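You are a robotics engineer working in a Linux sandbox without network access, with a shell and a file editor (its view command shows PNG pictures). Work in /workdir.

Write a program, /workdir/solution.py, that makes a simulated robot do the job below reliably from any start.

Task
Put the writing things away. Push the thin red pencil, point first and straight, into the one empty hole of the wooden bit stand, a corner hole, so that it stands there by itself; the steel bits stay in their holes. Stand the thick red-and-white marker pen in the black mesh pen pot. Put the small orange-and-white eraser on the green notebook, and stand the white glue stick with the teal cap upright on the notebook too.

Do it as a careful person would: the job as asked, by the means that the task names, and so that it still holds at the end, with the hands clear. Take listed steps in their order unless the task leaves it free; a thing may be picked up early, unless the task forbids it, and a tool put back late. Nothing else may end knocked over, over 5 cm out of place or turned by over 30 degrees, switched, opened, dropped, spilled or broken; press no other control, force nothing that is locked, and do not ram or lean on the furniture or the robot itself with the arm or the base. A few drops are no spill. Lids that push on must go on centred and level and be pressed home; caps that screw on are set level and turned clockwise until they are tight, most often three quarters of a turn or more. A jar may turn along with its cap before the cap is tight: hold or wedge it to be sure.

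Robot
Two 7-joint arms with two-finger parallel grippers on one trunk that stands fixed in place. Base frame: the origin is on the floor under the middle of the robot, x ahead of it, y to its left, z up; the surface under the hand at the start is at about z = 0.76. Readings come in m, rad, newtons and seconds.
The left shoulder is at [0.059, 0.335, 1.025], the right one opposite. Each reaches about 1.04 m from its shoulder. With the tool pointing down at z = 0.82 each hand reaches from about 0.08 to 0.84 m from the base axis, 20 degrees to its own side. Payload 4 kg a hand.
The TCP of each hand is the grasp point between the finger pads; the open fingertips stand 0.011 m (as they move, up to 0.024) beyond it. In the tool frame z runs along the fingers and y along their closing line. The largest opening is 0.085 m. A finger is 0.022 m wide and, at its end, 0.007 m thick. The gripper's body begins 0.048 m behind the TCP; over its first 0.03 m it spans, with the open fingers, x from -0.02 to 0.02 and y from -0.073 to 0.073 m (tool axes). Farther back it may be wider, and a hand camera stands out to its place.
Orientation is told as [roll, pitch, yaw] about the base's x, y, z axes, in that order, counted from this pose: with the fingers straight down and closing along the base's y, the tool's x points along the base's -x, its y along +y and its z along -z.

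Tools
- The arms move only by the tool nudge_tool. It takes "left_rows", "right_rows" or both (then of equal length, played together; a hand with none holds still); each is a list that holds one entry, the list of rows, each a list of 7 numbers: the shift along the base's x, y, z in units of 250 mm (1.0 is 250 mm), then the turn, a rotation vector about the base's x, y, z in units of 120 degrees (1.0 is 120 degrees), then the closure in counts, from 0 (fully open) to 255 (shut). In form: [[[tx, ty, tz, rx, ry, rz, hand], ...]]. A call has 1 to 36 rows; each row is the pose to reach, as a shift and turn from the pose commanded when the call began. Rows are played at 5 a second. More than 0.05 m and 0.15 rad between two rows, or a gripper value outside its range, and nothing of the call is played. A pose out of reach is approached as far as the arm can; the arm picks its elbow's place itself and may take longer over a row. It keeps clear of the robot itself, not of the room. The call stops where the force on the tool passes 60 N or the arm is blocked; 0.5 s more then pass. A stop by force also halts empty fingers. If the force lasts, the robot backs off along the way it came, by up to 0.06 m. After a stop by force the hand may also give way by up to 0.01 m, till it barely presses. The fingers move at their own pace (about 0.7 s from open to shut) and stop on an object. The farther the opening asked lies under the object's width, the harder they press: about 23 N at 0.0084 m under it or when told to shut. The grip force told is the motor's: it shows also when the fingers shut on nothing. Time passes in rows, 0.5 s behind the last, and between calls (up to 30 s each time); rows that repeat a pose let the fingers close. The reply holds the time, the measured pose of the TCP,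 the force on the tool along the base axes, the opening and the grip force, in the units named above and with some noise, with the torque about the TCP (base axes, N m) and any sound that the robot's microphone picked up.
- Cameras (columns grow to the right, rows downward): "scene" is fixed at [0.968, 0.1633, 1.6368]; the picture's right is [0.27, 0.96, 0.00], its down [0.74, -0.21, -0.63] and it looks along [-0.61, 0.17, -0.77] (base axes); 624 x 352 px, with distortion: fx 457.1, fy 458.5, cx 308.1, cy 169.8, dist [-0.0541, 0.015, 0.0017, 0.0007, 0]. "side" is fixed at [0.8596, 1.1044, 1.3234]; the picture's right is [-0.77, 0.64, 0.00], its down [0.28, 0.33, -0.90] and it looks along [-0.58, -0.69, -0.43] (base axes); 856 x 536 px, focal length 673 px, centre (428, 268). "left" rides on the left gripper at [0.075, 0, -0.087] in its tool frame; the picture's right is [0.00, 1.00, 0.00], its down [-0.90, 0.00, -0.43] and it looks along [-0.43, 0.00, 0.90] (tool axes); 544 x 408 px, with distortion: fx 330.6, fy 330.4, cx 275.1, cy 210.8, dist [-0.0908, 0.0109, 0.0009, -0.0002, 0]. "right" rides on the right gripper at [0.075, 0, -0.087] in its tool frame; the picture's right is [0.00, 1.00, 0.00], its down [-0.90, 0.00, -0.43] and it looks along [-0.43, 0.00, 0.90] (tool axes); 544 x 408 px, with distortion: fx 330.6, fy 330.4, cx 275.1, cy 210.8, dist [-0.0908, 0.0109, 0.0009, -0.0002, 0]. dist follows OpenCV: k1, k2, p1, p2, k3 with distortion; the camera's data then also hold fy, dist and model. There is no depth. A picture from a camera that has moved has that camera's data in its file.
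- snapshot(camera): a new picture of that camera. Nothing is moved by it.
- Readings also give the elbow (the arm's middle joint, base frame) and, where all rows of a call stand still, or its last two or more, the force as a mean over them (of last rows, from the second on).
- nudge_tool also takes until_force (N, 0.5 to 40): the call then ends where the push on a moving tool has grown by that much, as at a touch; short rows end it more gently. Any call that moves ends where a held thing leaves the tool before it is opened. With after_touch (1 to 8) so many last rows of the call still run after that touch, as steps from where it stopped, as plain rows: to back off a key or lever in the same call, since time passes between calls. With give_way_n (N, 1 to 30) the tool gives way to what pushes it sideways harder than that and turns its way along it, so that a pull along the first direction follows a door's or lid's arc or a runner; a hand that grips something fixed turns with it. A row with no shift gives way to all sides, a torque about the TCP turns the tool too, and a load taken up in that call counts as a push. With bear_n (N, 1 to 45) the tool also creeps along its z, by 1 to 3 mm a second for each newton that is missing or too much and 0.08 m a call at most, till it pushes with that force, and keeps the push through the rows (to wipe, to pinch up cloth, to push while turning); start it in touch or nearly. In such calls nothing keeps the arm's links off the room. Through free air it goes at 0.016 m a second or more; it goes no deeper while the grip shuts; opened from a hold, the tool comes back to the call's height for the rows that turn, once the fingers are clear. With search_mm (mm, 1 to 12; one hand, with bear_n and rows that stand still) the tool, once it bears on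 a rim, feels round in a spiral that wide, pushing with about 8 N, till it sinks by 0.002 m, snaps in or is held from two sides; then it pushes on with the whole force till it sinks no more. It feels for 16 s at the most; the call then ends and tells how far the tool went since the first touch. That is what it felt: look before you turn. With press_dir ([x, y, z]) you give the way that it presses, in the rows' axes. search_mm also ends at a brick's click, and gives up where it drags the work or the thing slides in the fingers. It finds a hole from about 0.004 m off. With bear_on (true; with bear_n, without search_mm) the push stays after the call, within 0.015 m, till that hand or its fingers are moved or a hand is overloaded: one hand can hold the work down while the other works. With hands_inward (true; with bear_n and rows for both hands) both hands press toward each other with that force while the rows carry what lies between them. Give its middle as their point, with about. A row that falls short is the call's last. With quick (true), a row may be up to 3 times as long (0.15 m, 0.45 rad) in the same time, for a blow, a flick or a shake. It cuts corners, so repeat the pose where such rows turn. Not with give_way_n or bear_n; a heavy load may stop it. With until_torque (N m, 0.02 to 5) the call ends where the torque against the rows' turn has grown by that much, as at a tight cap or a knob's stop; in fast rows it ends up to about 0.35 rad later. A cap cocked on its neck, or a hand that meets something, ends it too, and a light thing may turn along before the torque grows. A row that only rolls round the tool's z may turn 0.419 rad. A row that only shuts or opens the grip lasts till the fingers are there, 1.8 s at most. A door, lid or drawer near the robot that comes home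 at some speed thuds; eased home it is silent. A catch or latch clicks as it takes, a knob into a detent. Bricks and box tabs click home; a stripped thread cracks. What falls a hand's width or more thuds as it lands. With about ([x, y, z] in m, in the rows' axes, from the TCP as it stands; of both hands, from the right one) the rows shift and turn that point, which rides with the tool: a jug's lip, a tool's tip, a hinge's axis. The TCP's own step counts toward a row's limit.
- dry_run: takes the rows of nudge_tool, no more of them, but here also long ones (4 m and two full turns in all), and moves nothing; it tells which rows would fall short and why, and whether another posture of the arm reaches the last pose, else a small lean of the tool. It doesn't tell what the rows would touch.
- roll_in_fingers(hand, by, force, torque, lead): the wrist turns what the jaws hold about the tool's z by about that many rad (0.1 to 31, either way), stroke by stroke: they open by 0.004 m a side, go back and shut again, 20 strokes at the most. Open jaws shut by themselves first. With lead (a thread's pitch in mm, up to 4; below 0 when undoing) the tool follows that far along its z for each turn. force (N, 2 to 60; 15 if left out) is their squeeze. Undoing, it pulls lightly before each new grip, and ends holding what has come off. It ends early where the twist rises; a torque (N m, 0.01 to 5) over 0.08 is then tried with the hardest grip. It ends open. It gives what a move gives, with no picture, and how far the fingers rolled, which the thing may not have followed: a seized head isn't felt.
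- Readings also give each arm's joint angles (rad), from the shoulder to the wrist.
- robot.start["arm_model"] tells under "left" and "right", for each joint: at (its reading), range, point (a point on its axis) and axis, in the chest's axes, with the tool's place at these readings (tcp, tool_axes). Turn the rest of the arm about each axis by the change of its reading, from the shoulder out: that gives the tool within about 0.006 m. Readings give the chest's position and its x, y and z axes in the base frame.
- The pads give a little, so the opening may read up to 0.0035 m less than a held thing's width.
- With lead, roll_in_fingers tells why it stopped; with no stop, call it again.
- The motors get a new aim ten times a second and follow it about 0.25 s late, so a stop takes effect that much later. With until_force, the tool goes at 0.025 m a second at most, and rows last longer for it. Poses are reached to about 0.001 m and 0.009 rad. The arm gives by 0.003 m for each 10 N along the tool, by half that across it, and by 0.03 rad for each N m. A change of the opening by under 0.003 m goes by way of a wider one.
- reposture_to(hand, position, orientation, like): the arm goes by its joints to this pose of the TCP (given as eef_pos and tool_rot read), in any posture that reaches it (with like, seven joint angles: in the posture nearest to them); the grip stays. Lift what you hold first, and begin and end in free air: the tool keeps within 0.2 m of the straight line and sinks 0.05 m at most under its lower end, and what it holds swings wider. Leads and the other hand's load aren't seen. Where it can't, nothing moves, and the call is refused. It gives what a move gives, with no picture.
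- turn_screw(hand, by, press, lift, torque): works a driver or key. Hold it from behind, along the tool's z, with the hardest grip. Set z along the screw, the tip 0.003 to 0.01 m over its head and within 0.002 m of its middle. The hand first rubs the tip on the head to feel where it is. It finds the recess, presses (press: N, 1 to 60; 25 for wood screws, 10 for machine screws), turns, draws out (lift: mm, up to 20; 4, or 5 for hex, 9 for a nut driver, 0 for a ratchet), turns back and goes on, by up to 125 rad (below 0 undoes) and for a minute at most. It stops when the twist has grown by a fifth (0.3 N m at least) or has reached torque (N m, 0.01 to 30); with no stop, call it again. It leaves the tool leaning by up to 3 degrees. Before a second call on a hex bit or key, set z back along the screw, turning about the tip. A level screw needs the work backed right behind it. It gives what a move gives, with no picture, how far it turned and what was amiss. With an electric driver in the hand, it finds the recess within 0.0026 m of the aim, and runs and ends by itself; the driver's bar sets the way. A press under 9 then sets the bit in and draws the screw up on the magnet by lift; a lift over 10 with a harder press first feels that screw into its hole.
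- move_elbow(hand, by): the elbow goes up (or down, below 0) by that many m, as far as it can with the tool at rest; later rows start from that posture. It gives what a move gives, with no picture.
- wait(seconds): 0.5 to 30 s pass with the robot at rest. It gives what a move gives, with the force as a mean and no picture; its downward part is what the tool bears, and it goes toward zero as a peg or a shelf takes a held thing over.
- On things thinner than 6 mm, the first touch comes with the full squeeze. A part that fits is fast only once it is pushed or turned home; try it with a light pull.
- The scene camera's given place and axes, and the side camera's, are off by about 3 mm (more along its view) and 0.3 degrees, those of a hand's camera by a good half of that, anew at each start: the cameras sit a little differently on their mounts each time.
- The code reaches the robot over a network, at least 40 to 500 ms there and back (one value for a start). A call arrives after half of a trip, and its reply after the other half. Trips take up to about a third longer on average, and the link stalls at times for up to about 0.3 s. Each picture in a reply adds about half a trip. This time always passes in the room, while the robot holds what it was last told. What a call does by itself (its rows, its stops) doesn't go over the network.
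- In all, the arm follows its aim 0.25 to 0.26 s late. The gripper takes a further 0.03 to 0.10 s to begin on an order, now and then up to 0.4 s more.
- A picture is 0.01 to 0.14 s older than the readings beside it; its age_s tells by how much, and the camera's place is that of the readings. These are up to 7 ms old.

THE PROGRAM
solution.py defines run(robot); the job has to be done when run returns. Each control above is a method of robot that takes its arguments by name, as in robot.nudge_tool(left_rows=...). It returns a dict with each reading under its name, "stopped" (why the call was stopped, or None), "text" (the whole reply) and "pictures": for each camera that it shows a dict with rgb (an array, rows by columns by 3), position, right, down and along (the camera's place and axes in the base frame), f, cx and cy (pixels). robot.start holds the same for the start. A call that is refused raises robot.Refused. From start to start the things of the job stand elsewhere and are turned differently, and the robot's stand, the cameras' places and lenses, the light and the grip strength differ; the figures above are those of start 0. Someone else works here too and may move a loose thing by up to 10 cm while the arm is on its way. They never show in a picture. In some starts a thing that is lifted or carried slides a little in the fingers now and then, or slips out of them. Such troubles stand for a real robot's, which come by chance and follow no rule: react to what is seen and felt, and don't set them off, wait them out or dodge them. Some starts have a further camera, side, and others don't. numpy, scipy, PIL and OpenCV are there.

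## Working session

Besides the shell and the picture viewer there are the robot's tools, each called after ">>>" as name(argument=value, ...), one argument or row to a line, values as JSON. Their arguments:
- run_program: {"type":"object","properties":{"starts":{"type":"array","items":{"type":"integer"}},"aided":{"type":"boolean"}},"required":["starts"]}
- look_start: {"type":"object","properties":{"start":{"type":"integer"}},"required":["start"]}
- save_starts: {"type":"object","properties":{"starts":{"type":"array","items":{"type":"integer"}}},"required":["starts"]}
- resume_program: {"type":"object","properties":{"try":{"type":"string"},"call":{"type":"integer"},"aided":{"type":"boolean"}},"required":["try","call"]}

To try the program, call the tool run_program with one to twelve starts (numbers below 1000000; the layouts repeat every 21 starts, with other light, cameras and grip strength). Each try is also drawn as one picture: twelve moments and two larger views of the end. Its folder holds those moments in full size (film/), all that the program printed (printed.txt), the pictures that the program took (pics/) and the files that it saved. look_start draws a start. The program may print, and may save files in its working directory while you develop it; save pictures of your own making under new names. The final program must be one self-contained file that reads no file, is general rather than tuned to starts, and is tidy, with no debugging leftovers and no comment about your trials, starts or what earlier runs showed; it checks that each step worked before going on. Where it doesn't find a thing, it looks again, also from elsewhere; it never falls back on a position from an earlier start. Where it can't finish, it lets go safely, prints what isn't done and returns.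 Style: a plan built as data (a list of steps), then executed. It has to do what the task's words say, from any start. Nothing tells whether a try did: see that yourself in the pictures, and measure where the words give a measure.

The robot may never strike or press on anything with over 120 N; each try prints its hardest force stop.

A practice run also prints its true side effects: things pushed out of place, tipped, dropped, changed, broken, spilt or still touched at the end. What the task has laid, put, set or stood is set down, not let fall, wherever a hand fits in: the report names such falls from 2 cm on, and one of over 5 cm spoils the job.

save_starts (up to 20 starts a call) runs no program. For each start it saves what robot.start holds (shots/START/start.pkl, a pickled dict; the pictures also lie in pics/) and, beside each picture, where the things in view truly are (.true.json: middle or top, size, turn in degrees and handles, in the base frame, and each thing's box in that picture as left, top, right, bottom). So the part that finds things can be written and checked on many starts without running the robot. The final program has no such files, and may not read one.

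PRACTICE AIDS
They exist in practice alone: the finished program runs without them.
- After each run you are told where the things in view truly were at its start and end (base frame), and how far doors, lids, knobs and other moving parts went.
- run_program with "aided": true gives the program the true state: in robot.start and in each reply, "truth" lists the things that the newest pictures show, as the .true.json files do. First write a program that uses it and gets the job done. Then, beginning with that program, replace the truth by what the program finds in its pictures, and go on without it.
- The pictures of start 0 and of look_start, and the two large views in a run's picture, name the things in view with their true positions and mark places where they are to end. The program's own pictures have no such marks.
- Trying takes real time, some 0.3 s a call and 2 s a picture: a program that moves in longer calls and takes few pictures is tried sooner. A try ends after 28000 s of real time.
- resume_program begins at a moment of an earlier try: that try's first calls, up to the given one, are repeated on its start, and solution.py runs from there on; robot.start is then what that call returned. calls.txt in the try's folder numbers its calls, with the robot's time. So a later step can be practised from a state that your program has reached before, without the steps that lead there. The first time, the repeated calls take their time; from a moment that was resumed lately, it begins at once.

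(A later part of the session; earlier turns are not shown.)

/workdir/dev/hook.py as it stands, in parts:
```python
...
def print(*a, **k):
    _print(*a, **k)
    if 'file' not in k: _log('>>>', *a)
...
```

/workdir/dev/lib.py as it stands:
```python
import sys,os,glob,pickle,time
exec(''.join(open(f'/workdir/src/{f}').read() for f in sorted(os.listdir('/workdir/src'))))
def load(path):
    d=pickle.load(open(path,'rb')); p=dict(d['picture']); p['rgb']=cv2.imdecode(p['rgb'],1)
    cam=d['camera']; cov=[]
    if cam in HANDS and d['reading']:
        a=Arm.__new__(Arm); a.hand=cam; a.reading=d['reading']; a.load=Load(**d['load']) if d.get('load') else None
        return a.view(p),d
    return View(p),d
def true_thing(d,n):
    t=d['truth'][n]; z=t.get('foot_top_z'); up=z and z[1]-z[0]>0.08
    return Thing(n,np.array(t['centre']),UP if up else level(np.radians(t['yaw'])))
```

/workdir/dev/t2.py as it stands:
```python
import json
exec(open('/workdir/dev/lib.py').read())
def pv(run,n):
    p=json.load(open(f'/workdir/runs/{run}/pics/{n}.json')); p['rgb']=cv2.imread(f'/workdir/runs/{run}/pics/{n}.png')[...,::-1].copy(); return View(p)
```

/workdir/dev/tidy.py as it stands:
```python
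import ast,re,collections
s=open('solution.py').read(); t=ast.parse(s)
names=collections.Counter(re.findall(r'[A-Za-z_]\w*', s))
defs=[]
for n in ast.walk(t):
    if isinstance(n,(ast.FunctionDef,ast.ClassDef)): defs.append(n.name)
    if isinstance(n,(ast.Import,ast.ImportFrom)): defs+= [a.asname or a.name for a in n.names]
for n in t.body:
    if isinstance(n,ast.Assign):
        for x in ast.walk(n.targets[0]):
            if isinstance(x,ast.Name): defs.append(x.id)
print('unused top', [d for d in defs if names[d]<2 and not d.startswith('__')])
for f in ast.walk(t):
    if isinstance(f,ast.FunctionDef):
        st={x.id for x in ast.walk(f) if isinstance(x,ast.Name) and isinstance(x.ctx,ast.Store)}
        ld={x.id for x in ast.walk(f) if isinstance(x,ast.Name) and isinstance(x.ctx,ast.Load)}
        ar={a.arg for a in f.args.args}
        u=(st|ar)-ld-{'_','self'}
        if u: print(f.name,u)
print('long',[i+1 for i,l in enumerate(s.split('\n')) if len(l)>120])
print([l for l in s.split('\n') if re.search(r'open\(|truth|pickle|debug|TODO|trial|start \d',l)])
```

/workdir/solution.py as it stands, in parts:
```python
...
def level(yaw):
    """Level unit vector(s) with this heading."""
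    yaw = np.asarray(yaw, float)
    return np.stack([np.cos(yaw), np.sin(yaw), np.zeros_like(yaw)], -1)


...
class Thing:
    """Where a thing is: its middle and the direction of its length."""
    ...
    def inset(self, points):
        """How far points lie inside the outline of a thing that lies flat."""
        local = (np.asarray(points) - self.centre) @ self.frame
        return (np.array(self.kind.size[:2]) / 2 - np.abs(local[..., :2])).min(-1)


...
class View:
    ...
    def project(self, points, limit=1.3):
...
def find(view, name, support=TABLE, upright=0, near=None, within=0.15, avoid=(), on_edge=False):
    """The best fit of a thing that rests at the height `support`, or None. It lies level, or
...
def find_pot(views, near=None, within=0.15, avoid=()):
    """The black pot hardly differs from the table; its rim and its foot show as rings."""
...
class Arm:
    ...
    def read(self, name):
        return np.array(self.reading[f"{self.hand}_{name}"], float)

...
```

>>> run_program(
  starts=[295,296,297,298,299,300,301,302,303,304,305,306],
)

```text
start 295: the program ran to its end; ended at 216 s after 155 calls; force stops 0; side effects: none; picture: runs/071_start295/film.png
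truly, at the start (base frame, m): pencil middle [0.37, 0.45, 0.764], turned -90.0 degrees; stand hole for the size eight star bit top [0.457, 0.528, 0.77], turned -90.0 degrees; marker pen middle [0.37, 0.65, 0.769], turned -90.0 degrees; pen pot middle [0.453, 0.314, 0.809], turned -82.0 degrees; eraser middle [0.473, 0.959, 0.766], turned 131.0 degrees; notebook middle [0.625, 0.685, 0.766], turned -54.0 degrees; glue stick middle [0.337, 0.176, 0.808], turned 101.0 degrees; small cross bit middle [0.457, 0.432, 0.783], turned 0.0 degrees; size twenty star bit middle [0.457, 0.456, 0.783], turned 0.0 degrees; size fifteen star bit middle [0.457, 0.48, 0.783], turned 0.0 degrees; size ten star bit middle [0.457, 0.504, 0.783], turned 0.0 degrees; four millimetre hex bit middle [0.483, 0.456, 0.783], turned 0.0 degrees; narrow flat bit middle [0.483, 0.432, 0.783], turned 0.0 degrees; three millimetre hex bit middle [0.483, 0.48, 0.783], turned 0.0 degrees; two and a half millimetre hex bit middle [0.483, 0.504, 0.783], turned 0.0 degrees; bit stand middle [0.47, 0.48, 0.769], turned -90.0 degrees
truly, at the end (base frame, m): pencil middle [0.46, 0.525, 0.856], turned 140.0 degrees; stand hole for the size eight star bit top [0.457, 0.528, 0.77], turned -90.0 degrees; marker pen middle [0.452, 0.318, 0.831], turned 71.0 degrees; pen pot middle [0.453, 0.314, 0.809], turned -82.0 degrees; eraser middle [0.586, 0.652, 0.779], turned 80.0 degrees; notebook middle [0.625, 0.685, 0.766], turned -54.0 degrees; glue stick middle [0.647, 0.697, 0.821], turned 60.0 degrees
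  the pencil didn't stand by itself
  the eraser slipped out of the fingers

start 296: the program ran to its end; ended at 245 s after 131 calls; force stops 0; side effects: none; picture: runs/071_start296/film.png
truly, at the start (base frame, m): pencil middle [0.544, 0.092, 0.764], turned -135.0 degrees; stand hole for the size eight star bit top [0.661, 0.086, 0.77], turned -135.0 degrees; marker pen middle [0.686, 0.233, 0.769], turned -135.0 degrees; pen pot middle [0.321, -0.083, 0.809], turned 14.0 degrees; eraser middle [0.808, 0.433, 0.766], turned 93.0 degrees; notebook middle [0.859, 0.159, 0.766], turned 45.0 degrees; glue stick middle [0.431, -0.052, 0.808], turned -30.0 degrees; small cross bit middle [0.593, 0.018, 0.783], turned -45.0 degrees; narrow flat bit middle [0.612, -0.001, 0.783], turned -45.0 degrees; screw test block middle [0.622, -0.198, 0.77], turned -129.0 degrees; size twenty star bit middle [0.61, 0.035, 0.783], turned -45.0 degrees; four millimetre hex bit middle [0.629, 0.016, 0.783], turned -45.0 degrees; size fifteen star bit middle [0.627, 0.052, 0.783], turned -45.0 degrees; three millimetre hex bit middle [0.646, 0.033, 0.783], turned -45.0 degrees; bit stand middle [0.636, 0.042, 0.769], turned -135.0 degrees; magnetic bit handle middle [0.713, -0.127, 0.771], turned -44.0 degrees
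truly, at the end (base frame, m): pencil middle [0.663, 0.08, 0.856], turned 102.0 degrees; stand hole for the size eight star bit top [0.663, 0.084, 0.77], turned -136.0 degrees; marker pen middle [0.319, -0.082, 0.831], turned -118.0 degrees; pen pot middle [0.321, -0.083, 0.809], turned 14.0 degrees; eraser middle [0.828, 0.197, 0.779], turned 61.0 degrees; notebook middle [0.859, 0.159, 0.766], turned 45.0 degrees; glue stick middle [0.88, 0.143, 0.821], turned 46.0 degrees; right lamp switch middle [0.606, -0.911, 1.124], turned to 9.0 degrees (shut -9.0, open 9.0); ring light switch middle [0.646, -0.872, 1.124], turned to 9.0 degrees (shut -9.0, open 9.0)
truly, parts that move: right lamp switch turns from -9 (shut) to 9 (open) degrees: 9 at the start, 9 to 9 on the way, 9 at the end; ring light switch turns from -9 (shut) to 9 (open) degrees: 9 at the start, 9 to 9 on the way, 9 at the end

start 297: the program ran to its end; ended at 202 s after 120 calls; force stops 0; side effects: none; picture: runs/071_start297/film.png
truly, at the start (base frame, m): pencil middle [0.58, -0.014, 0.764], turned -135.0 degrees; stand hole for the size eight star bit top [0.697, -0.02, 0.77], turned -135.0 degrees; marker pen middle [0.721, 0.127, 0.769], turned -135.0 degrees; pen pot middle [0.354, -0.182, 0.809], turned 43.0 degrees; eraser middle [0.873, 0.152, 0.766], turned -66.0 degrees; notebook middle [0.964, -0.115, 0.766], turned -150.0 degrees; glue stick middle [0.535, -0.183, 0.808], turned -143.0 degrees; screw test block middle [0.658, -0.304, 0.77], turned -129.0 degrees; small cross bit middle [0.629, -0.088, 0.783], turned -45.0 degrees; narrow flat bit middle [0.647, -0.107, 0.783], turned -45.0 degrees; four millimetre hex bit middle [0.664, -0.09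, 0.783], turned -45.0 degrees; size twenty star bit middle [0.646, -0.071, 0.783], turned -45.0 degrees; magnetic bit handle middle [0.749, -0.233, 0.771], turned -44.0 degrees; three millimetre hex bit middle [0.681, -0.073, 0.783], turned -45.0 degrees; size fifteen star bit middle [0.663, -0.054, 0.783], turned -45.0 degrees; bit stand middle [0.672, -0.064, 0.769], turned -135.0 degrees
truly, at the end (base frame, m): pencil middle [0.697, -0.025, 0.856], turned 95.0 degrees; stand hole for the size eight star bit top [0.697, -0.021, 0.77], turned -135.0 degrees; marker pen middle [0.352, -0.179, 0.831], turned -131.0 degrees; pen pot middle [0.354, -0.182, 0.809], turned 43.0 degrees; eraser middle [0.914, -0.088, 0.779], turned -44.0 degrees; notebook middle [0.964, -0.115, 0.766], turned -150.0 degrees; glue stick middle [0.946, -0.154, 0.821], turned 142.0 degrees

start 298: the program ran to its end; ended at 313 s after 223 calls; force stops 0; side effects: none; picture: runs/071_start298/film.png
truly, at the start (base frame, m): pencil middle [0.509, 0.057, 0.764], turned -135.0 degrees; stand hole for the size eight star bit top [0.626, 0.05, 0.77], turned -135.0 degrees; marker pen middle [0.651, 0.198, 0.769], turned -135.0 degrees; pen pot middle [0.414, -0.187, 0.809], turned 49.0 degrees; eraser middle [0.843, 0.456, 0.766], turned -116.0 degrees; notebook middle [0.919, -0.022, 0.766], turned -51.0 degrees; glue stick middle [0.365, -0.133, 0.808], turned -35.0 degrees; small cross bit middle [0.558, -0.018, 0.783], turned -45.0 degrees; narrow flat bit middle [0.576, -0.036, 0.783], turned -45.0 degrees; left slotted screw middle [0.579, -0.243, 0.777], turned -129.0 degrees; right slotted screw middle [0.564, -0.261, 0.777], turned -129.0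 degrees; right cross screw middle [0.594, -0.224, 0.777], turned -129.0 degrees; size twenty star bit middle [0.575, -0.001, 0.783], turned -45.0 degrees; four millimetre hex bit middle [0.593, -0.019, 0.783], turned -45.0 degrees; screw test block middle [0.587, -0.233, 0.77], turned -129.0 degrees; size fifteen star bit middle [0.592, 0.016, 0.783], turned -45.0 degrees
truly, at the end (base frame, m): pencil middle [0.632, 0.039, 0.856], turned 102.0 degrees; stand hole for the size eight star bit top [0.631, 0.043, 0.77], turned -139.0 degrees; marker pen middle [0.411, -0.182, 0.831], turned -85.0 degrees; pen pot middle [0.415, -0.187, 0.809], turned 49.0 degrees; eraser middle [0.864, -0.03, 0.779], turned 159.0 degrees; notebook middle [0.919, -0.022, 0.766], turned -51.0 degrees; glue stick middle [0.955, 0.004, 0.821], turned -100.0 degrees; right lamp switch middle [0.571, -0.947, 1.124], turned to 9.0 degrees (shut -9.0, open 9.0); ring light switch middle [0.61, -0.907, 1.124], turned to 9.0 degrees (shut -9.0, open 9.0); left lamp switch middle [0.65, -0.868, 1.124], turned to 9.0 degrees (shut -9.0, open 9.0)
truly, parts that move: right lamp switch turns from -9 (shut) to 9 (open) degrees: 9 at the start, 9 to 9 on the way, 9 at the end; ring light switch turns from -9 (shut) to 9 (open) degrees: 9 at the start, 9 to 9 on the way, 9 at the end; left lamp switch turns from -9 (shut) to 9 (open) degrees: 9 at the start, 9 to 9 on the way, 9 at the end
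  the pencil didn't stand by itself
  the eraser slipped out of the fingers
  the glue slipped out of the fingers
  the glue slipped out of the fingers

start 299: the program ran to its end; ended at 175 s after 112 calls; force stops 0; side effects: none; picture: runs/071_start299/film.png
truly, at the start (base frame, m): pencil middle [0.37, 0.4, 0.764], turned -90.0 degrees; stand hole for the size eight star bit top [0.457, 0.478, 0.77], turned -90.0 degrees; marker pen middle [0.37, 0.6, 0.769], turned -90.0 degrees; pen pot middle [0.458, 0.158, 0.809], turned 9.0 degrees; eraser middle [0.438, 0.936, 0.766], turned -69.0 degrees; notebook middle [0.543, 0.717, 0.766], turned -9.0 degrees; glue stick middle [0.3, 0.142, 0.808], turned 18.0 degrees; size fifteen star bit middle [0.457, 0.43, 0.783], turned 0.0 degrees; size twenty star bit middle [0.457, 0.406, 0.783], turned 0.0 degrees; size ten star bit middle [0.457, 0.454, 0.783], turned 0.0 degrees; small cross bit middle [0.457, 0.382, 0.783], turned 0.0 degrees; three millimetre hex bit middle [0.483, 0.43, 0.783], turned 0.0 degrees; four millimetre hex bit middle [0.483, 0.406, 0.783], turned 0.0 degrees; two and a half millimetre hex bit middle [0.483, 0.454, 0.783], turned 0.0 degrees; two millimetre hex bit middle [0.483, 0.478, 0.783], turned 0.0 degrees; narrow flat bit middle [0.483, 0.382, 0.783], turned 0.0 degrees
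truly, at the end (base frame, m): pencil middle [0.462, 0.481, 0.856], turned -138.0 degrees; stand hole for the size eight star bit top [0.459, 0.478, 0.77], turned -91.0 degrees; marker pen middle [0.454, 0.159, 0.831], turned -55.0 degrees; pen pot middle [0.458, 0.158, 0.809], turned 9.0 degrees; eraser middle [0.51, 0.691, 0.779], turned -116.0 degrees; notebook middle [0.543, 0.717, 0.766], turned -9.0 degrees; glue stick middle [0.555, 0.766, 0.821], turned -37.0 degrees
truly, parts that move: calliper slide slides from 0 (shut) to 100 (open) mm: -0 at the start, -0 to -0 on the way, -0 at the end

start 300: the program ran to its end; ended at 157 s after 108 calls; force stops 0; side effects: none; picture: runs/071_start300/film.png
truly, at the start (base frame, m): pencil middle [0.37, 0.4, 0.764], turned -90.0 degrees; stand hole for the size eight star bit top [0.457, 0.478, 0.77], turned -90.0 degrees; marker pen middle [0.37, 0.6, 0.769], turned -90.0 degrees; pen pot middle [0.483, 0.148, 0.809], turned 71.0 degrees; eraser middle [0.519, 0.877, 0.766], turned 43.0 degrees; notebook middle [0.654, 0.596, 0.766], turned -86.0 degrees; glue stick middle [0.438, 0.255, 0.808], turned 176.0 degrees; two millimetre hex bit middle [0.483, 0.478, 0.783], turned 0.0 degrees; size ten star bit middle [0.457, 0.454, 0.783], turned 0.0 degrees; two and a half millimetre hex bit middle [0.483, 0.454, 0.783], turned 0.0 degrees; size fifteen star bit middle [0.457, 0.43, 0.783], turned 0.0 degrees; three millimetre hex bit middle [0.483, 0.43, 0.783], turned 0.0 degrees; size twenty star bit middle [0.457, 0.406, 0.783], turned 0.0 degrees; bit stand middle [0.47, 0.43, 0.769], turned -90.0 degrees; four millimetre hex bit middle [0.483, 0.406, 0.783], turned 0.0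 degrees; small cross bit middle [0.457, 0.382, 0.783], turned 0.0 degrees
truly, at the end (base frame, m): pencil middle [0.452, 0.479, 0.856], turned -13.0 degrees; stand hole for the size eight star bit top [0.455, 0.478, 0.77], turned -89.0 degrees; marker pen middle [0.486, 0.144, 0.831], turned -80.0 degrees; pen pot middle [0.483, 0.148, 0.809], turned 71.0 degrees; eraser middle [0.602, 0.589, 0.779], turned -11.0 degrees; notebook middle [0.654, 0.596, 0.766], turned -86.0 degrees; glue stick middle [0.673, 0.565, 0.821], turned -120.0 degrees

start 301: the program ran to its end; ended at 152 s after 100 calls; force stops 0; side effects: none; picture: runs/071_start301/film.png
truly, at the start (base frame, m): pencil middle [0.544, 0.092, 0.764], turned -135.0 degrees; stand hole for the size eight star bit top [0.661, 0.086, 0.77], turned -135.0 degrees; marker pen middle [0.686, 0.233, 0.769], turned -135.0 degrees; pen pot middle [0.38, -0.02, 0.809], turned -106.0 degrees; eraser middle [0.928, 0.424, 0.766], turned 153.0 degrees; notebook middle [0.9, 0.192, 0.766], turned -37.0 degrees; glue stick middle [0.417, -0.112, 0.808], turned -82.0 degrees; small cross bit middle [0.593, 0.018, 0.783], turned -45.0 degrees; narrow flat bit middle [0.612, -0.001, 0.783], turned -45.0 degrees; screw test block middle [0.622, -0.198, 0.77], turned -129.0 degrees; size twenty star bit middle [0.61, 0.035, 0.783], turned -45.0 degrees; four millimetre hex bit middle [0.629, 0.016, 0.783], turned -45.0 degrees; size fifteen star bit middle [0.627, 0.052, 0.783], turned -45.0 degrees; three millimetre hex bit middle [0.646, 0.033, 0.783], turned -45.0 degrees; bit stand middle [0.636, 0.043, 0.769], turned -135.0 degrees; magnetic bit handle middle [0.713, -0.126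, 0.771], turned -44.0 degrees
truly, at the end (base frame, m): pencil middle [0.663, 0.08, 0.856], turned 122.0 degrees; stand hole for the size eight star bit top [0.663, 0.083, 0.77], turned -136.0 degrees; marker pen middle [0.377, -0.02, 0.831], turned -117.0 degrees; pen pot middle [0.38, -0.02, 0.809], turned -106.0 degrees; eraser middle [0.956, 0.211, 0.779], turned -156.0 degrees; notebook middle [0.9, 0.192, 0.766], turned -37.0 degrees; glue stick middle [0.848, 0.172, 0.821], turned -180.0 degrees; right lamp switch middle [0.606, -0.911, 1.124], turned to 9.0 degrees (shut -9.0, open 9.0); ring light switch middle [0.646, -0.872, 1.124], turned to 9.0 degrees (shut -9.0, open 9.0)
truly, parts that move: right lamp switch turns from -9 (shut) to 9 (open) degrees: 9 at the start, 9 to 9 on the way, 9 at the end; ring light switch turns from -9 (shut) to 9 (open) degrees: 9 at the start, 9 to 9 on the way, 9 at the end

start 302: the program ran to its end; ended at 153 s after 101 calls; force stops 0; side effects: none; picture: runs/071_start302/film.png
truly, at the start (base frame, m): pencil middle [0.544, 0.021, 0.764], turned -135.0 degrees; stand hole for the size eight star bit top [0.661, 0.015, 0.77], turned -135.0 degrees; marker pen middle [0.686, 0.163, 0.769], turned -135.0 degrees; pen pot middle [0.434, -0.247, 0.809], turned 50.0 degrees; eraser middle [0.834, 0.32, 0.766], turned -123.0 degrees; notebook middle [0.909, 0.122, 0.766], turned -32.0 degrees; glue stick middle [0.528, -0.113, 0.808], turned 35.0 degrees
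truly, at the end (base frame, m): pencil middle [0.664, 0.011, 0.856], turned 151.0 degrees; stand hole for the size eight star bit top [0.663, 0.014, 0.77], turned -136.0 degrees; marker pen middle [0.436, -0.241, 0.831], turned -100.0 degrees; pen pot middle [0.434, -0.248, 0.809], turned 50.0 degrees; eraser middle [0.884, 0.081, 0.779], turned 177.0 degrees; notebook middle [0.909, 0.122, 0.766], turned -32.0 degrees; glue stick middle [0.92, 0.142, 0.821], turned 126.0 degrees; right lamp switch middle [0.606, -0.982, 1.124], turned to 9.0 degrees (shut -9.0, open 9.0)
truly, parts that move: right lamp switch turns from -9 (shut) to 9 (open) degrees: 9 at the start, 9 to 9 on the way, 9 at the end

start 303: the program ran to its end; ended at 148 s after 102 calls; force stops 0; side effects: none; picture: runs/071_start303/film.png
truly, at the start (base frame, m): pencil middle [0.544, 0.092, 0.764], turned -135.0 degrees; stand hole for the size eight star bit top [0.661, 0.086, 0.77], turned -135.0 degrees; marker pen middle [0.686, 0.233, 0.769], turned -135.0 degrees; pen pot middle [0.312, -0.093, 0.809], turned 24.0 degrees; eraser middle [0.792, 0.348, 0.766], turned -107.0 degrees; notebook middle [0.897, 0.198, 0.766], turned -125.0 degrees; glue stick middle [0.487, -0.127, 0.808], turned -2.0 degrees; small cross bit middle [0.593, 0.018, 0.783], turned -45.0 degrees; narrow flat bit middle [0.612, -0.001, 0.783], turned -45.0 degrees; right slotted screw middle [0.6, -0.226, 0.777], turned -129.0 degrees; size twenty star bit middle [0.61, 0.035, 0.783], turned -45.0 degrees; four millimetre hex bit middle [0.629, 0.016, 0.783], turned -45.0 degrees; screw test block middle [0.622, -0.198, 0.77], turned -129.0 degrees; size fifteen star bit middle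 [0.627, 0.052, 0.783], turned -45.0 degrees; three millimetre hex bit middle [0.646, 0.033, 0.783], turned -45.0 degrees; bit stand middle [0.636, 0.042, 0.769], turned -135.0 degrees
truly, at the end (base frame, m): pencil middle [0.663, 0.079, 0.856], turned 116.0 degrees; stand hole for the size eight star bit top [0.662, 0.083, 0.77], turned -136.0 degrees; marker pen middle [0.311, -0.09, 0.831], turned -130.0 degrees; pen pot middle [0.312, -0.093, 0.809], turned 24.0 degrees; eraser middle [0.849, 0.222, 0.779], turned -138.0 degrees; notebook middle [0.897, 0.198, 0.766], turned -125.0 degrees; glue stick middle [0.917, 0.185, 0.821], turned 82.0 degrees; right lamp switch middle [0.606, -0.911, 1.124], turned to 9.0 degrees (shut -9.0, open 9.0); ring light switch middle [0.646, -0.872, 1.124], turned to 9.0 degrees (shut -9.0, open 9.0)
truly, parts that move: right lamp switch turns from -9 (shut) to 9 (open) degrees: 9 at the start, 9 to 9 on the way, 9 at the end; ring light switch turns from -9 (shut) to 9 (open) degrees: 9 at the start, 9 to 9 on the way, 9 at the end

start 304: the program ran to its end; ended at 166 s after 111 calls; force stops 0; side effects: none; picture: runs/071_start304/film.png
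truly, at the start (base frame, m): pencil middle [0.52, -0.15, 0.764], turned -90.0 degrees; stand hole for the size eight star bit top [0.607, -0.072, 0.77], turned -90.0 degrees; marker pen middle [0.52, 0.05, 0.769], turned -90.0 degrees; pen pot middle [0.476, -0.353, 0.809], turned -156.0 degrees; eraser middle [0.654, 0.412, 0.766], turned 15.0 degrees; notebook middle [0.797, 0.076, 0.766], turned 80.0 degrees; glue stick middle [0.519, -0.44, 0.808], turned 6.0 degrees; small cross bit middle [0.607, -0.168, 0.783], turned 0.0 degrees; size twenty star bit middle [0.607, -0.144, 0.783], turned 0.0 degrees; narrow flat bit middle [0.633, -0.168, 0.783], turned 0.0 degrees; size fifteen star bit middle [0.607, -0.12, 0.783], turned 0.0 degrees; four millimetre hex bit middle [0.633, -0.144, 0.783], turned 0.0 degrees; three millimetre hex bit middle [0.633, -0.12, 0.783], turned 0.0 degrees; size ten star bit middle [0.607, -0.096, 0.783], turned 0.0 degrees; bit stand middle [0.62, -0.12, 0.769], turned -90.0 degrees; two and a half millimetre hex bit middle [0.633, -0.096, 0.783], turned 0.0 degrees
truly, at the end (base frame, m): pencil middle [0.611, -0.076, 0.856], turned 133.0 degrees; stand hole for the size eight star bit top [0.608, -0.072, 0.77], turned -91.0 degrees; marker pen middle [0.474, -0.354, 0.831], turned -49.0 degrees; pen pot middle [0.476, -0.353, 0.809], turned -156.0 degrees; eraser middle [0.751, 0.088, 0.779], turned -43.0 degrees; notebook middle [0.797, 0.076, 0.766], turned 80.0 degrees; glue stick middle [0.821, 0.101, 0.821], turned -79.0 degrees
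truly, parts that move: calliper slide slides from 0 (shut) to 100 (open) mm: -0 at the start, -0 to -0 on the way, -0 at the end

start 305: the program ran to its end; ended at 158 s after 113 calls; force stops 0; side effects: none; picture: runs/071_start305/film.png
truly, at the start (base frame, m): pencil middle [0.42, 0.4, 0.764], turned -90.0 degrees; stand hole for the size eight star bit top [0.507, 0.478, 0.77], turned -90.0 degrees; marker pen middle [0.42, 0.6, 0.769], turned -90.0 degrees; pen pot middle [0.497, 0.101, 0.809], turned 36.0 degrees; eraser middle [0.429, 0.833, 0.766], turned -17.0 degrees; notebook middle [0.703, 0.67, 0.766], turned -87.0 degrees; glue stick middle [0.469, 0.259, 0.808], turned 85.0 degrees; size fifteen star bit middle [0.507, 0.43, 0.783], turned 0.0 degrees; two millimetre hex bit middle [0.533, 0.478, 0.783], turned 0.0 degrees; size twenty star bit middle [0.507, 0.406, 0.783], turned 0.0 degrees; two and a half millimetre hex bit middle [0.533, 0.454, 0.783], turned 0.0 degrees; three millimetre hex bit middle [0.533, 0.43, 0.783], turned 0.0 degrees; small cross bit middle [0.507, 0.382, 0.783], turned 0.0 degrees; four millimetre hex bit middle [0.533, 0.406, 0.783], turned 0.0 degrees; bit stand middle [0.52, 0.43, 0.769], turned -90.0 degrees; narrow flat bit middle [0.533, 0.382, 0.783], turned 0.0 degrees
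truly, at the end (base frame, m): pencil middle [0.502, 0.481, 0.856], turned -30.0 degrees; stand hole for the size eight star bit top [0.505, 0.479, 0.77], turned -89.0 degrees; marker pen middle [0.499, 0.105, 0.831], turned -110.0 degrees; pen pot middle [0.497, 0.101, 0.809], turned 36.0 degrees; eraser middle [0.656, 0.663, 0.779], turned 19.0 degrees; notebook middle [0.703, 0.67, 0.766], turned -87.0 degrees; glue stick middle [0.73, 0.669, 0.821], turned 60.0 degrees

start 306: the program ran to its end; ended at 190 s after 107 calls; force stops 0; side effects: none; picture: runs/071_start306/film.png
truly, at the start (base frame, m): pencil middle [0.32, 0.45, 0.764], turned -90.0 degrees; stand hole for the size eight star bit top [0.407, 0.528, 0.77], turned -90.0 degrees; marker pen middle [0.32, 0.65, 0.769], turned -90.0 degrees; pen pot middle [0.33, 0.221, 0.809], turned 152.0 degrees; eraser middle [0.355, 0.925, 0.766], turned -94.0 degrees; notebook middle [0.676, 0.694, 0.766], turned 113.0 degrees; glue stick middle [0.441, 0.154, 0.808], turned 51.0 degrees; two millimetre hex bit middle [0.433, 0.528, 0.783], turned 0.0 degrees; two and a half millimetre hex bit middle [0.433, 0.504, 0.783], turned 0.0 degrees; size ten star bit middle [0.407, 0.504, 0.783], turned 0.0 degrees; three millimetre hex bit middle [0.433, 0.48, 0.783], turned 0.0 degrees; size fifteen star bit middle [0.407, 0.48, 0.783], turned 0.0 degrees; four millimetre hex bit middle [0.433, 0.456, 0.783], turned 0.0 degrees; size twenty star bit middle [0.407, 0.456, 0.783], turned 0.0 degrees; narrow flat bit middle [0.433, 0.432, 0.783], turned 0.0 degrees; bit stand middle [0.42, 0.48, 0.769], turned -90.0 degrees
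truly, at the end (base frame, m): pencil middle [0.413, 0.529, 0.856], turned 174.0 degrees; stand hole for the size eight star bit top [0.41, 0.528, 0.77], turned -91.0 degrees; marker pen middle [0.335, 0.229, 0.831], turned -110.0 degrees; pen pot middle [0.33, 0.221, 0.809], turned 152.0 degrees; eraser middle [0.63, 0.678, 0.779], turned -157.0 degrees; notebook middle [0.676, 0.694, 0.766], turned 113.0 degrees; glue stick middle [0.698, 0.708, 0.821], turned -16.0 degrees
```

```bash
cd /workdir && cp solution.py dev/good_071.py && ls runs/071_start295/film | tr '\n' ' '; python - <<'E'
import cv2,numpy as np,glob,json,os
exec(open('/workdir/dev/t2.py').read())
ims=[]
for s in range(295,307):
    run=f'071_start{s}'
    fs=sorted(glob.glob(f'runs/{run}/pics/*_scene.png'))
    v=pv(run,os.path.basename(fs[-1])[:-4]); nb=find(v,'notebook'); pot=find_pot([v]); 
    pts=v.project(np.array([nb.centre+[0,0,.1],nb.centre,pot.centre+[0,0,.1],pot.centre]))
    c=pts.mean(0); h=max(np.ptp(pts[:,0])/1.33,np.ptp(pts[:,1]))/2+45
    M=np.array([[200/(1.33*h),0,200-c[0]*200/(1.33*h)],[0,150/h,150-c[1]*150/h]])
    im=cv2.warpAffine(cv2.imread(fs[-1]),M,(400,300),flags=cv2.INTER_CUBIC); im=(255*(im/255.)**0.75).astype(np.uint8)
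    cv2.putText(im,str(s),(5,18),0,0.55,(0,255,255),1); ims.append(im)
cv2.imwrite('view/m.png',np.vstack([np.hstack(ims[i:i+4]) for i in range(0,12,4)]))
# measures from the reported true end positions: pencil, hole, eraser, glue, notebook (x, y, turn)
D={295:(.46,.525,.457,.528,.586,.652,.647,.697,.625,.685,-54),296:(.663,.08,.663,.084,.828,.197,.88,.143,.859,.159,45),297:(.697,-.025,.697,-.021,.914,-.088,.946,-.154,.964,-.115,-150),298:(.632,.039,.631,.043,.864,-.03,.955,.004,.919,-.022,-51),299:(.462,.481,.459,.478,.51,.691,.555,.766,.543,.717,-9),300:(.452,.479,.455,.478,.602,.589,.673,.565,.654,.596,-86),301:(.663,.08,.663,.083,.956,.211,.848,.172,.9,.192,-37),302:(.664,.011,.663,.014,.884,.081,.92,.142,.909,.122,-32),303:(.663,.079,.662,.083,.849,.222,.917,.185,.897,.198,-125),304:(.611,-.076,.608,-.072,.751,.088,.821,.101,.797,.076,80),305:(.502,.481,.505,.479,.656,.663,.73,.669,.703,.67,-87),306:(.413,.529,.41,.528,.63,.678,.698,.708,.676,.694,113)}
for s,d in D.items():
    nb=Thing('notebook',np.array([d[8],d[9],.766]),level(np.radians(d[10]+90)))
    print(s,'pencil off hole mm',round(1e3*np.hypot(d[0]-d[2],d[1]-d[3]),1),'inset eraser/glue mm',[round(1e3*float(nb.inset([*p,.77]))) for p in (d[4:6],d[6:8])])
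E
```

```text
00_0s.png 01_21s.png 02_32s.png 03_52s.png 04_72s.png 05_92s.png 06_103s.png 07_123s.png 08_151s.png 09_177s.png 10_198s.png 11_216s.png 295 pencil off hole mm 4.2 inset eraser/glue mm [54, 72]
296 pencil off hole mm 4.0 inset eraser/glue mm [56, 71]
297 pencil off hole mm 4.0 inset eraser/glue mm [45, 40]
298 pencil off hole mm 4.1 inset eraser/glue mm [47, 61]
299 pencil off hole mm 4.2 inset eraser/glue mm [46, 55]
300 pencil off hole mm 3.2 inset eraser/glue mm [53, 43]
301 pencil off hole mm 3.0 inset eraser/glue mm [42, 46]
302 pencil off hole mm 3.2 inset eraser/glue mm [57, 74]
303 pencil off hole mm 4.1 inset eraser/glue mm [52, 74]
304 pencil off hole mm 5.0 inset eraser/glue mm [58, 46]
305 pencil off hole mm 3.6 inset eraser/glue mm [58, 73]
306 pencil off hole mm 3.2 inset eraser/glue mm [56, 71]
```

View /workdir/view/m.png

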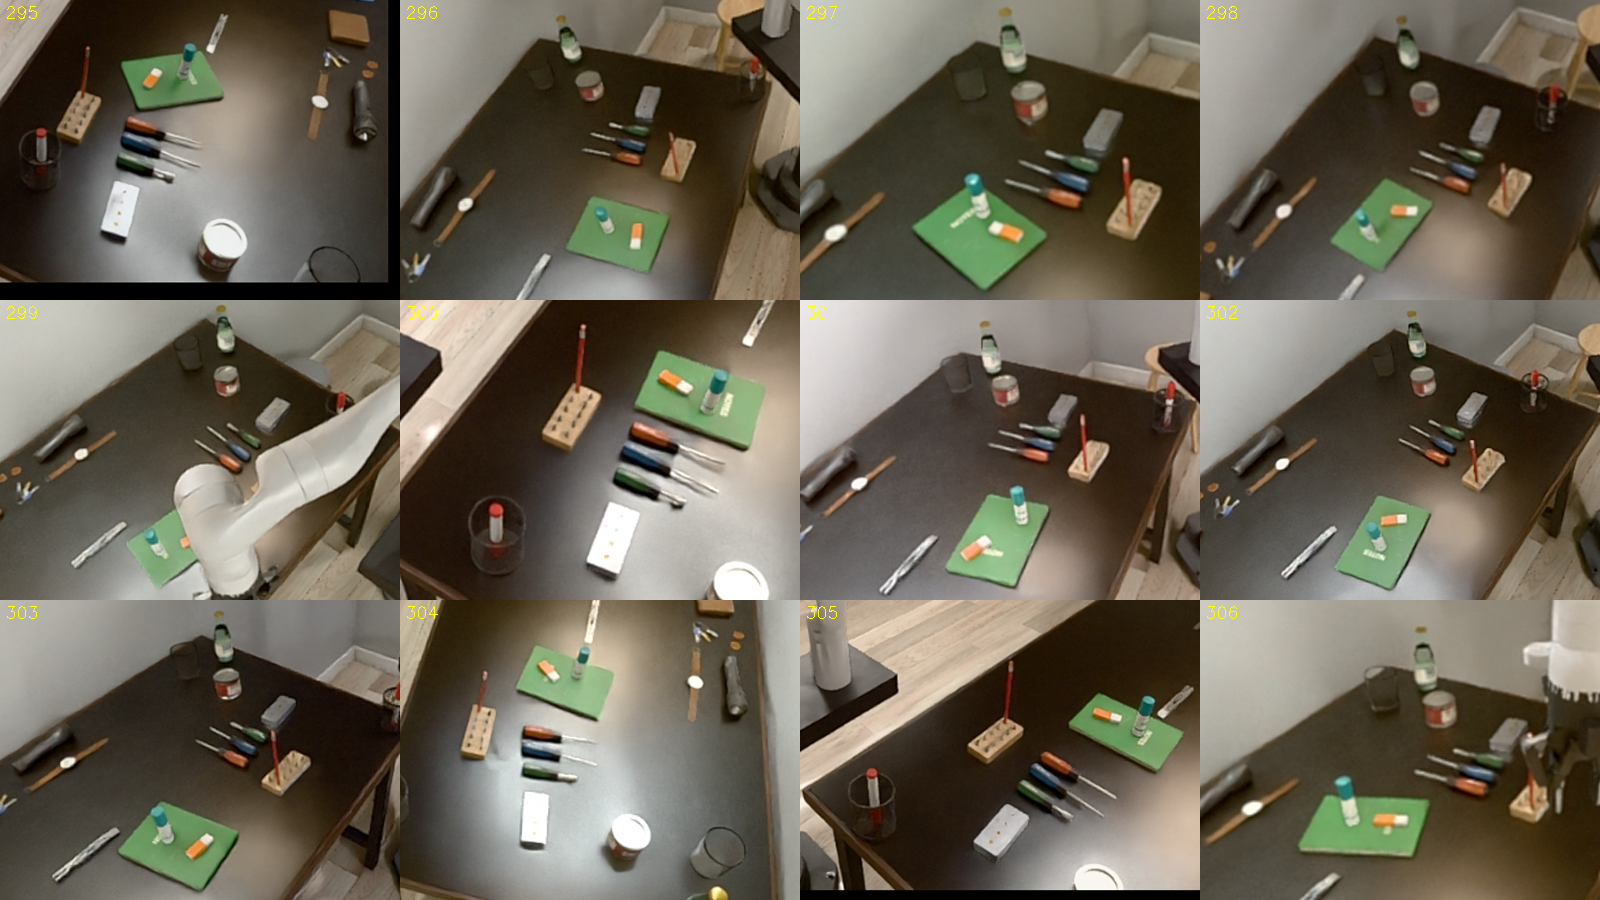

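```bash
cd /workdir && cmp solution.py dev/good_071.py && cmp solution.py dev/cand_071.py && python dev/tidy.py && tail -14 solution.py && grep -c "" runs/071_start*/printed.txt | grep -v ":0"
```

```text
unused top ['run']
long []
[]
    return [step for step in PLAN if step.thing not in desk.put_away or not confirm(desk, step, views)]


def run(robot):
    desk, steps = Desk(robot), PLAN
    for _ in range(ROUNDS):
        for step in steps:
            carry_out(desk, step)
        steps = still_to_do(desk)
        if not steps:
            break
    withdraw(desk)
    for step in steps:
        print(f"NOT DONE: {step.words}")
runs/071_start295/printed.txt:2
runs/071_start298/printed.txt:4
```

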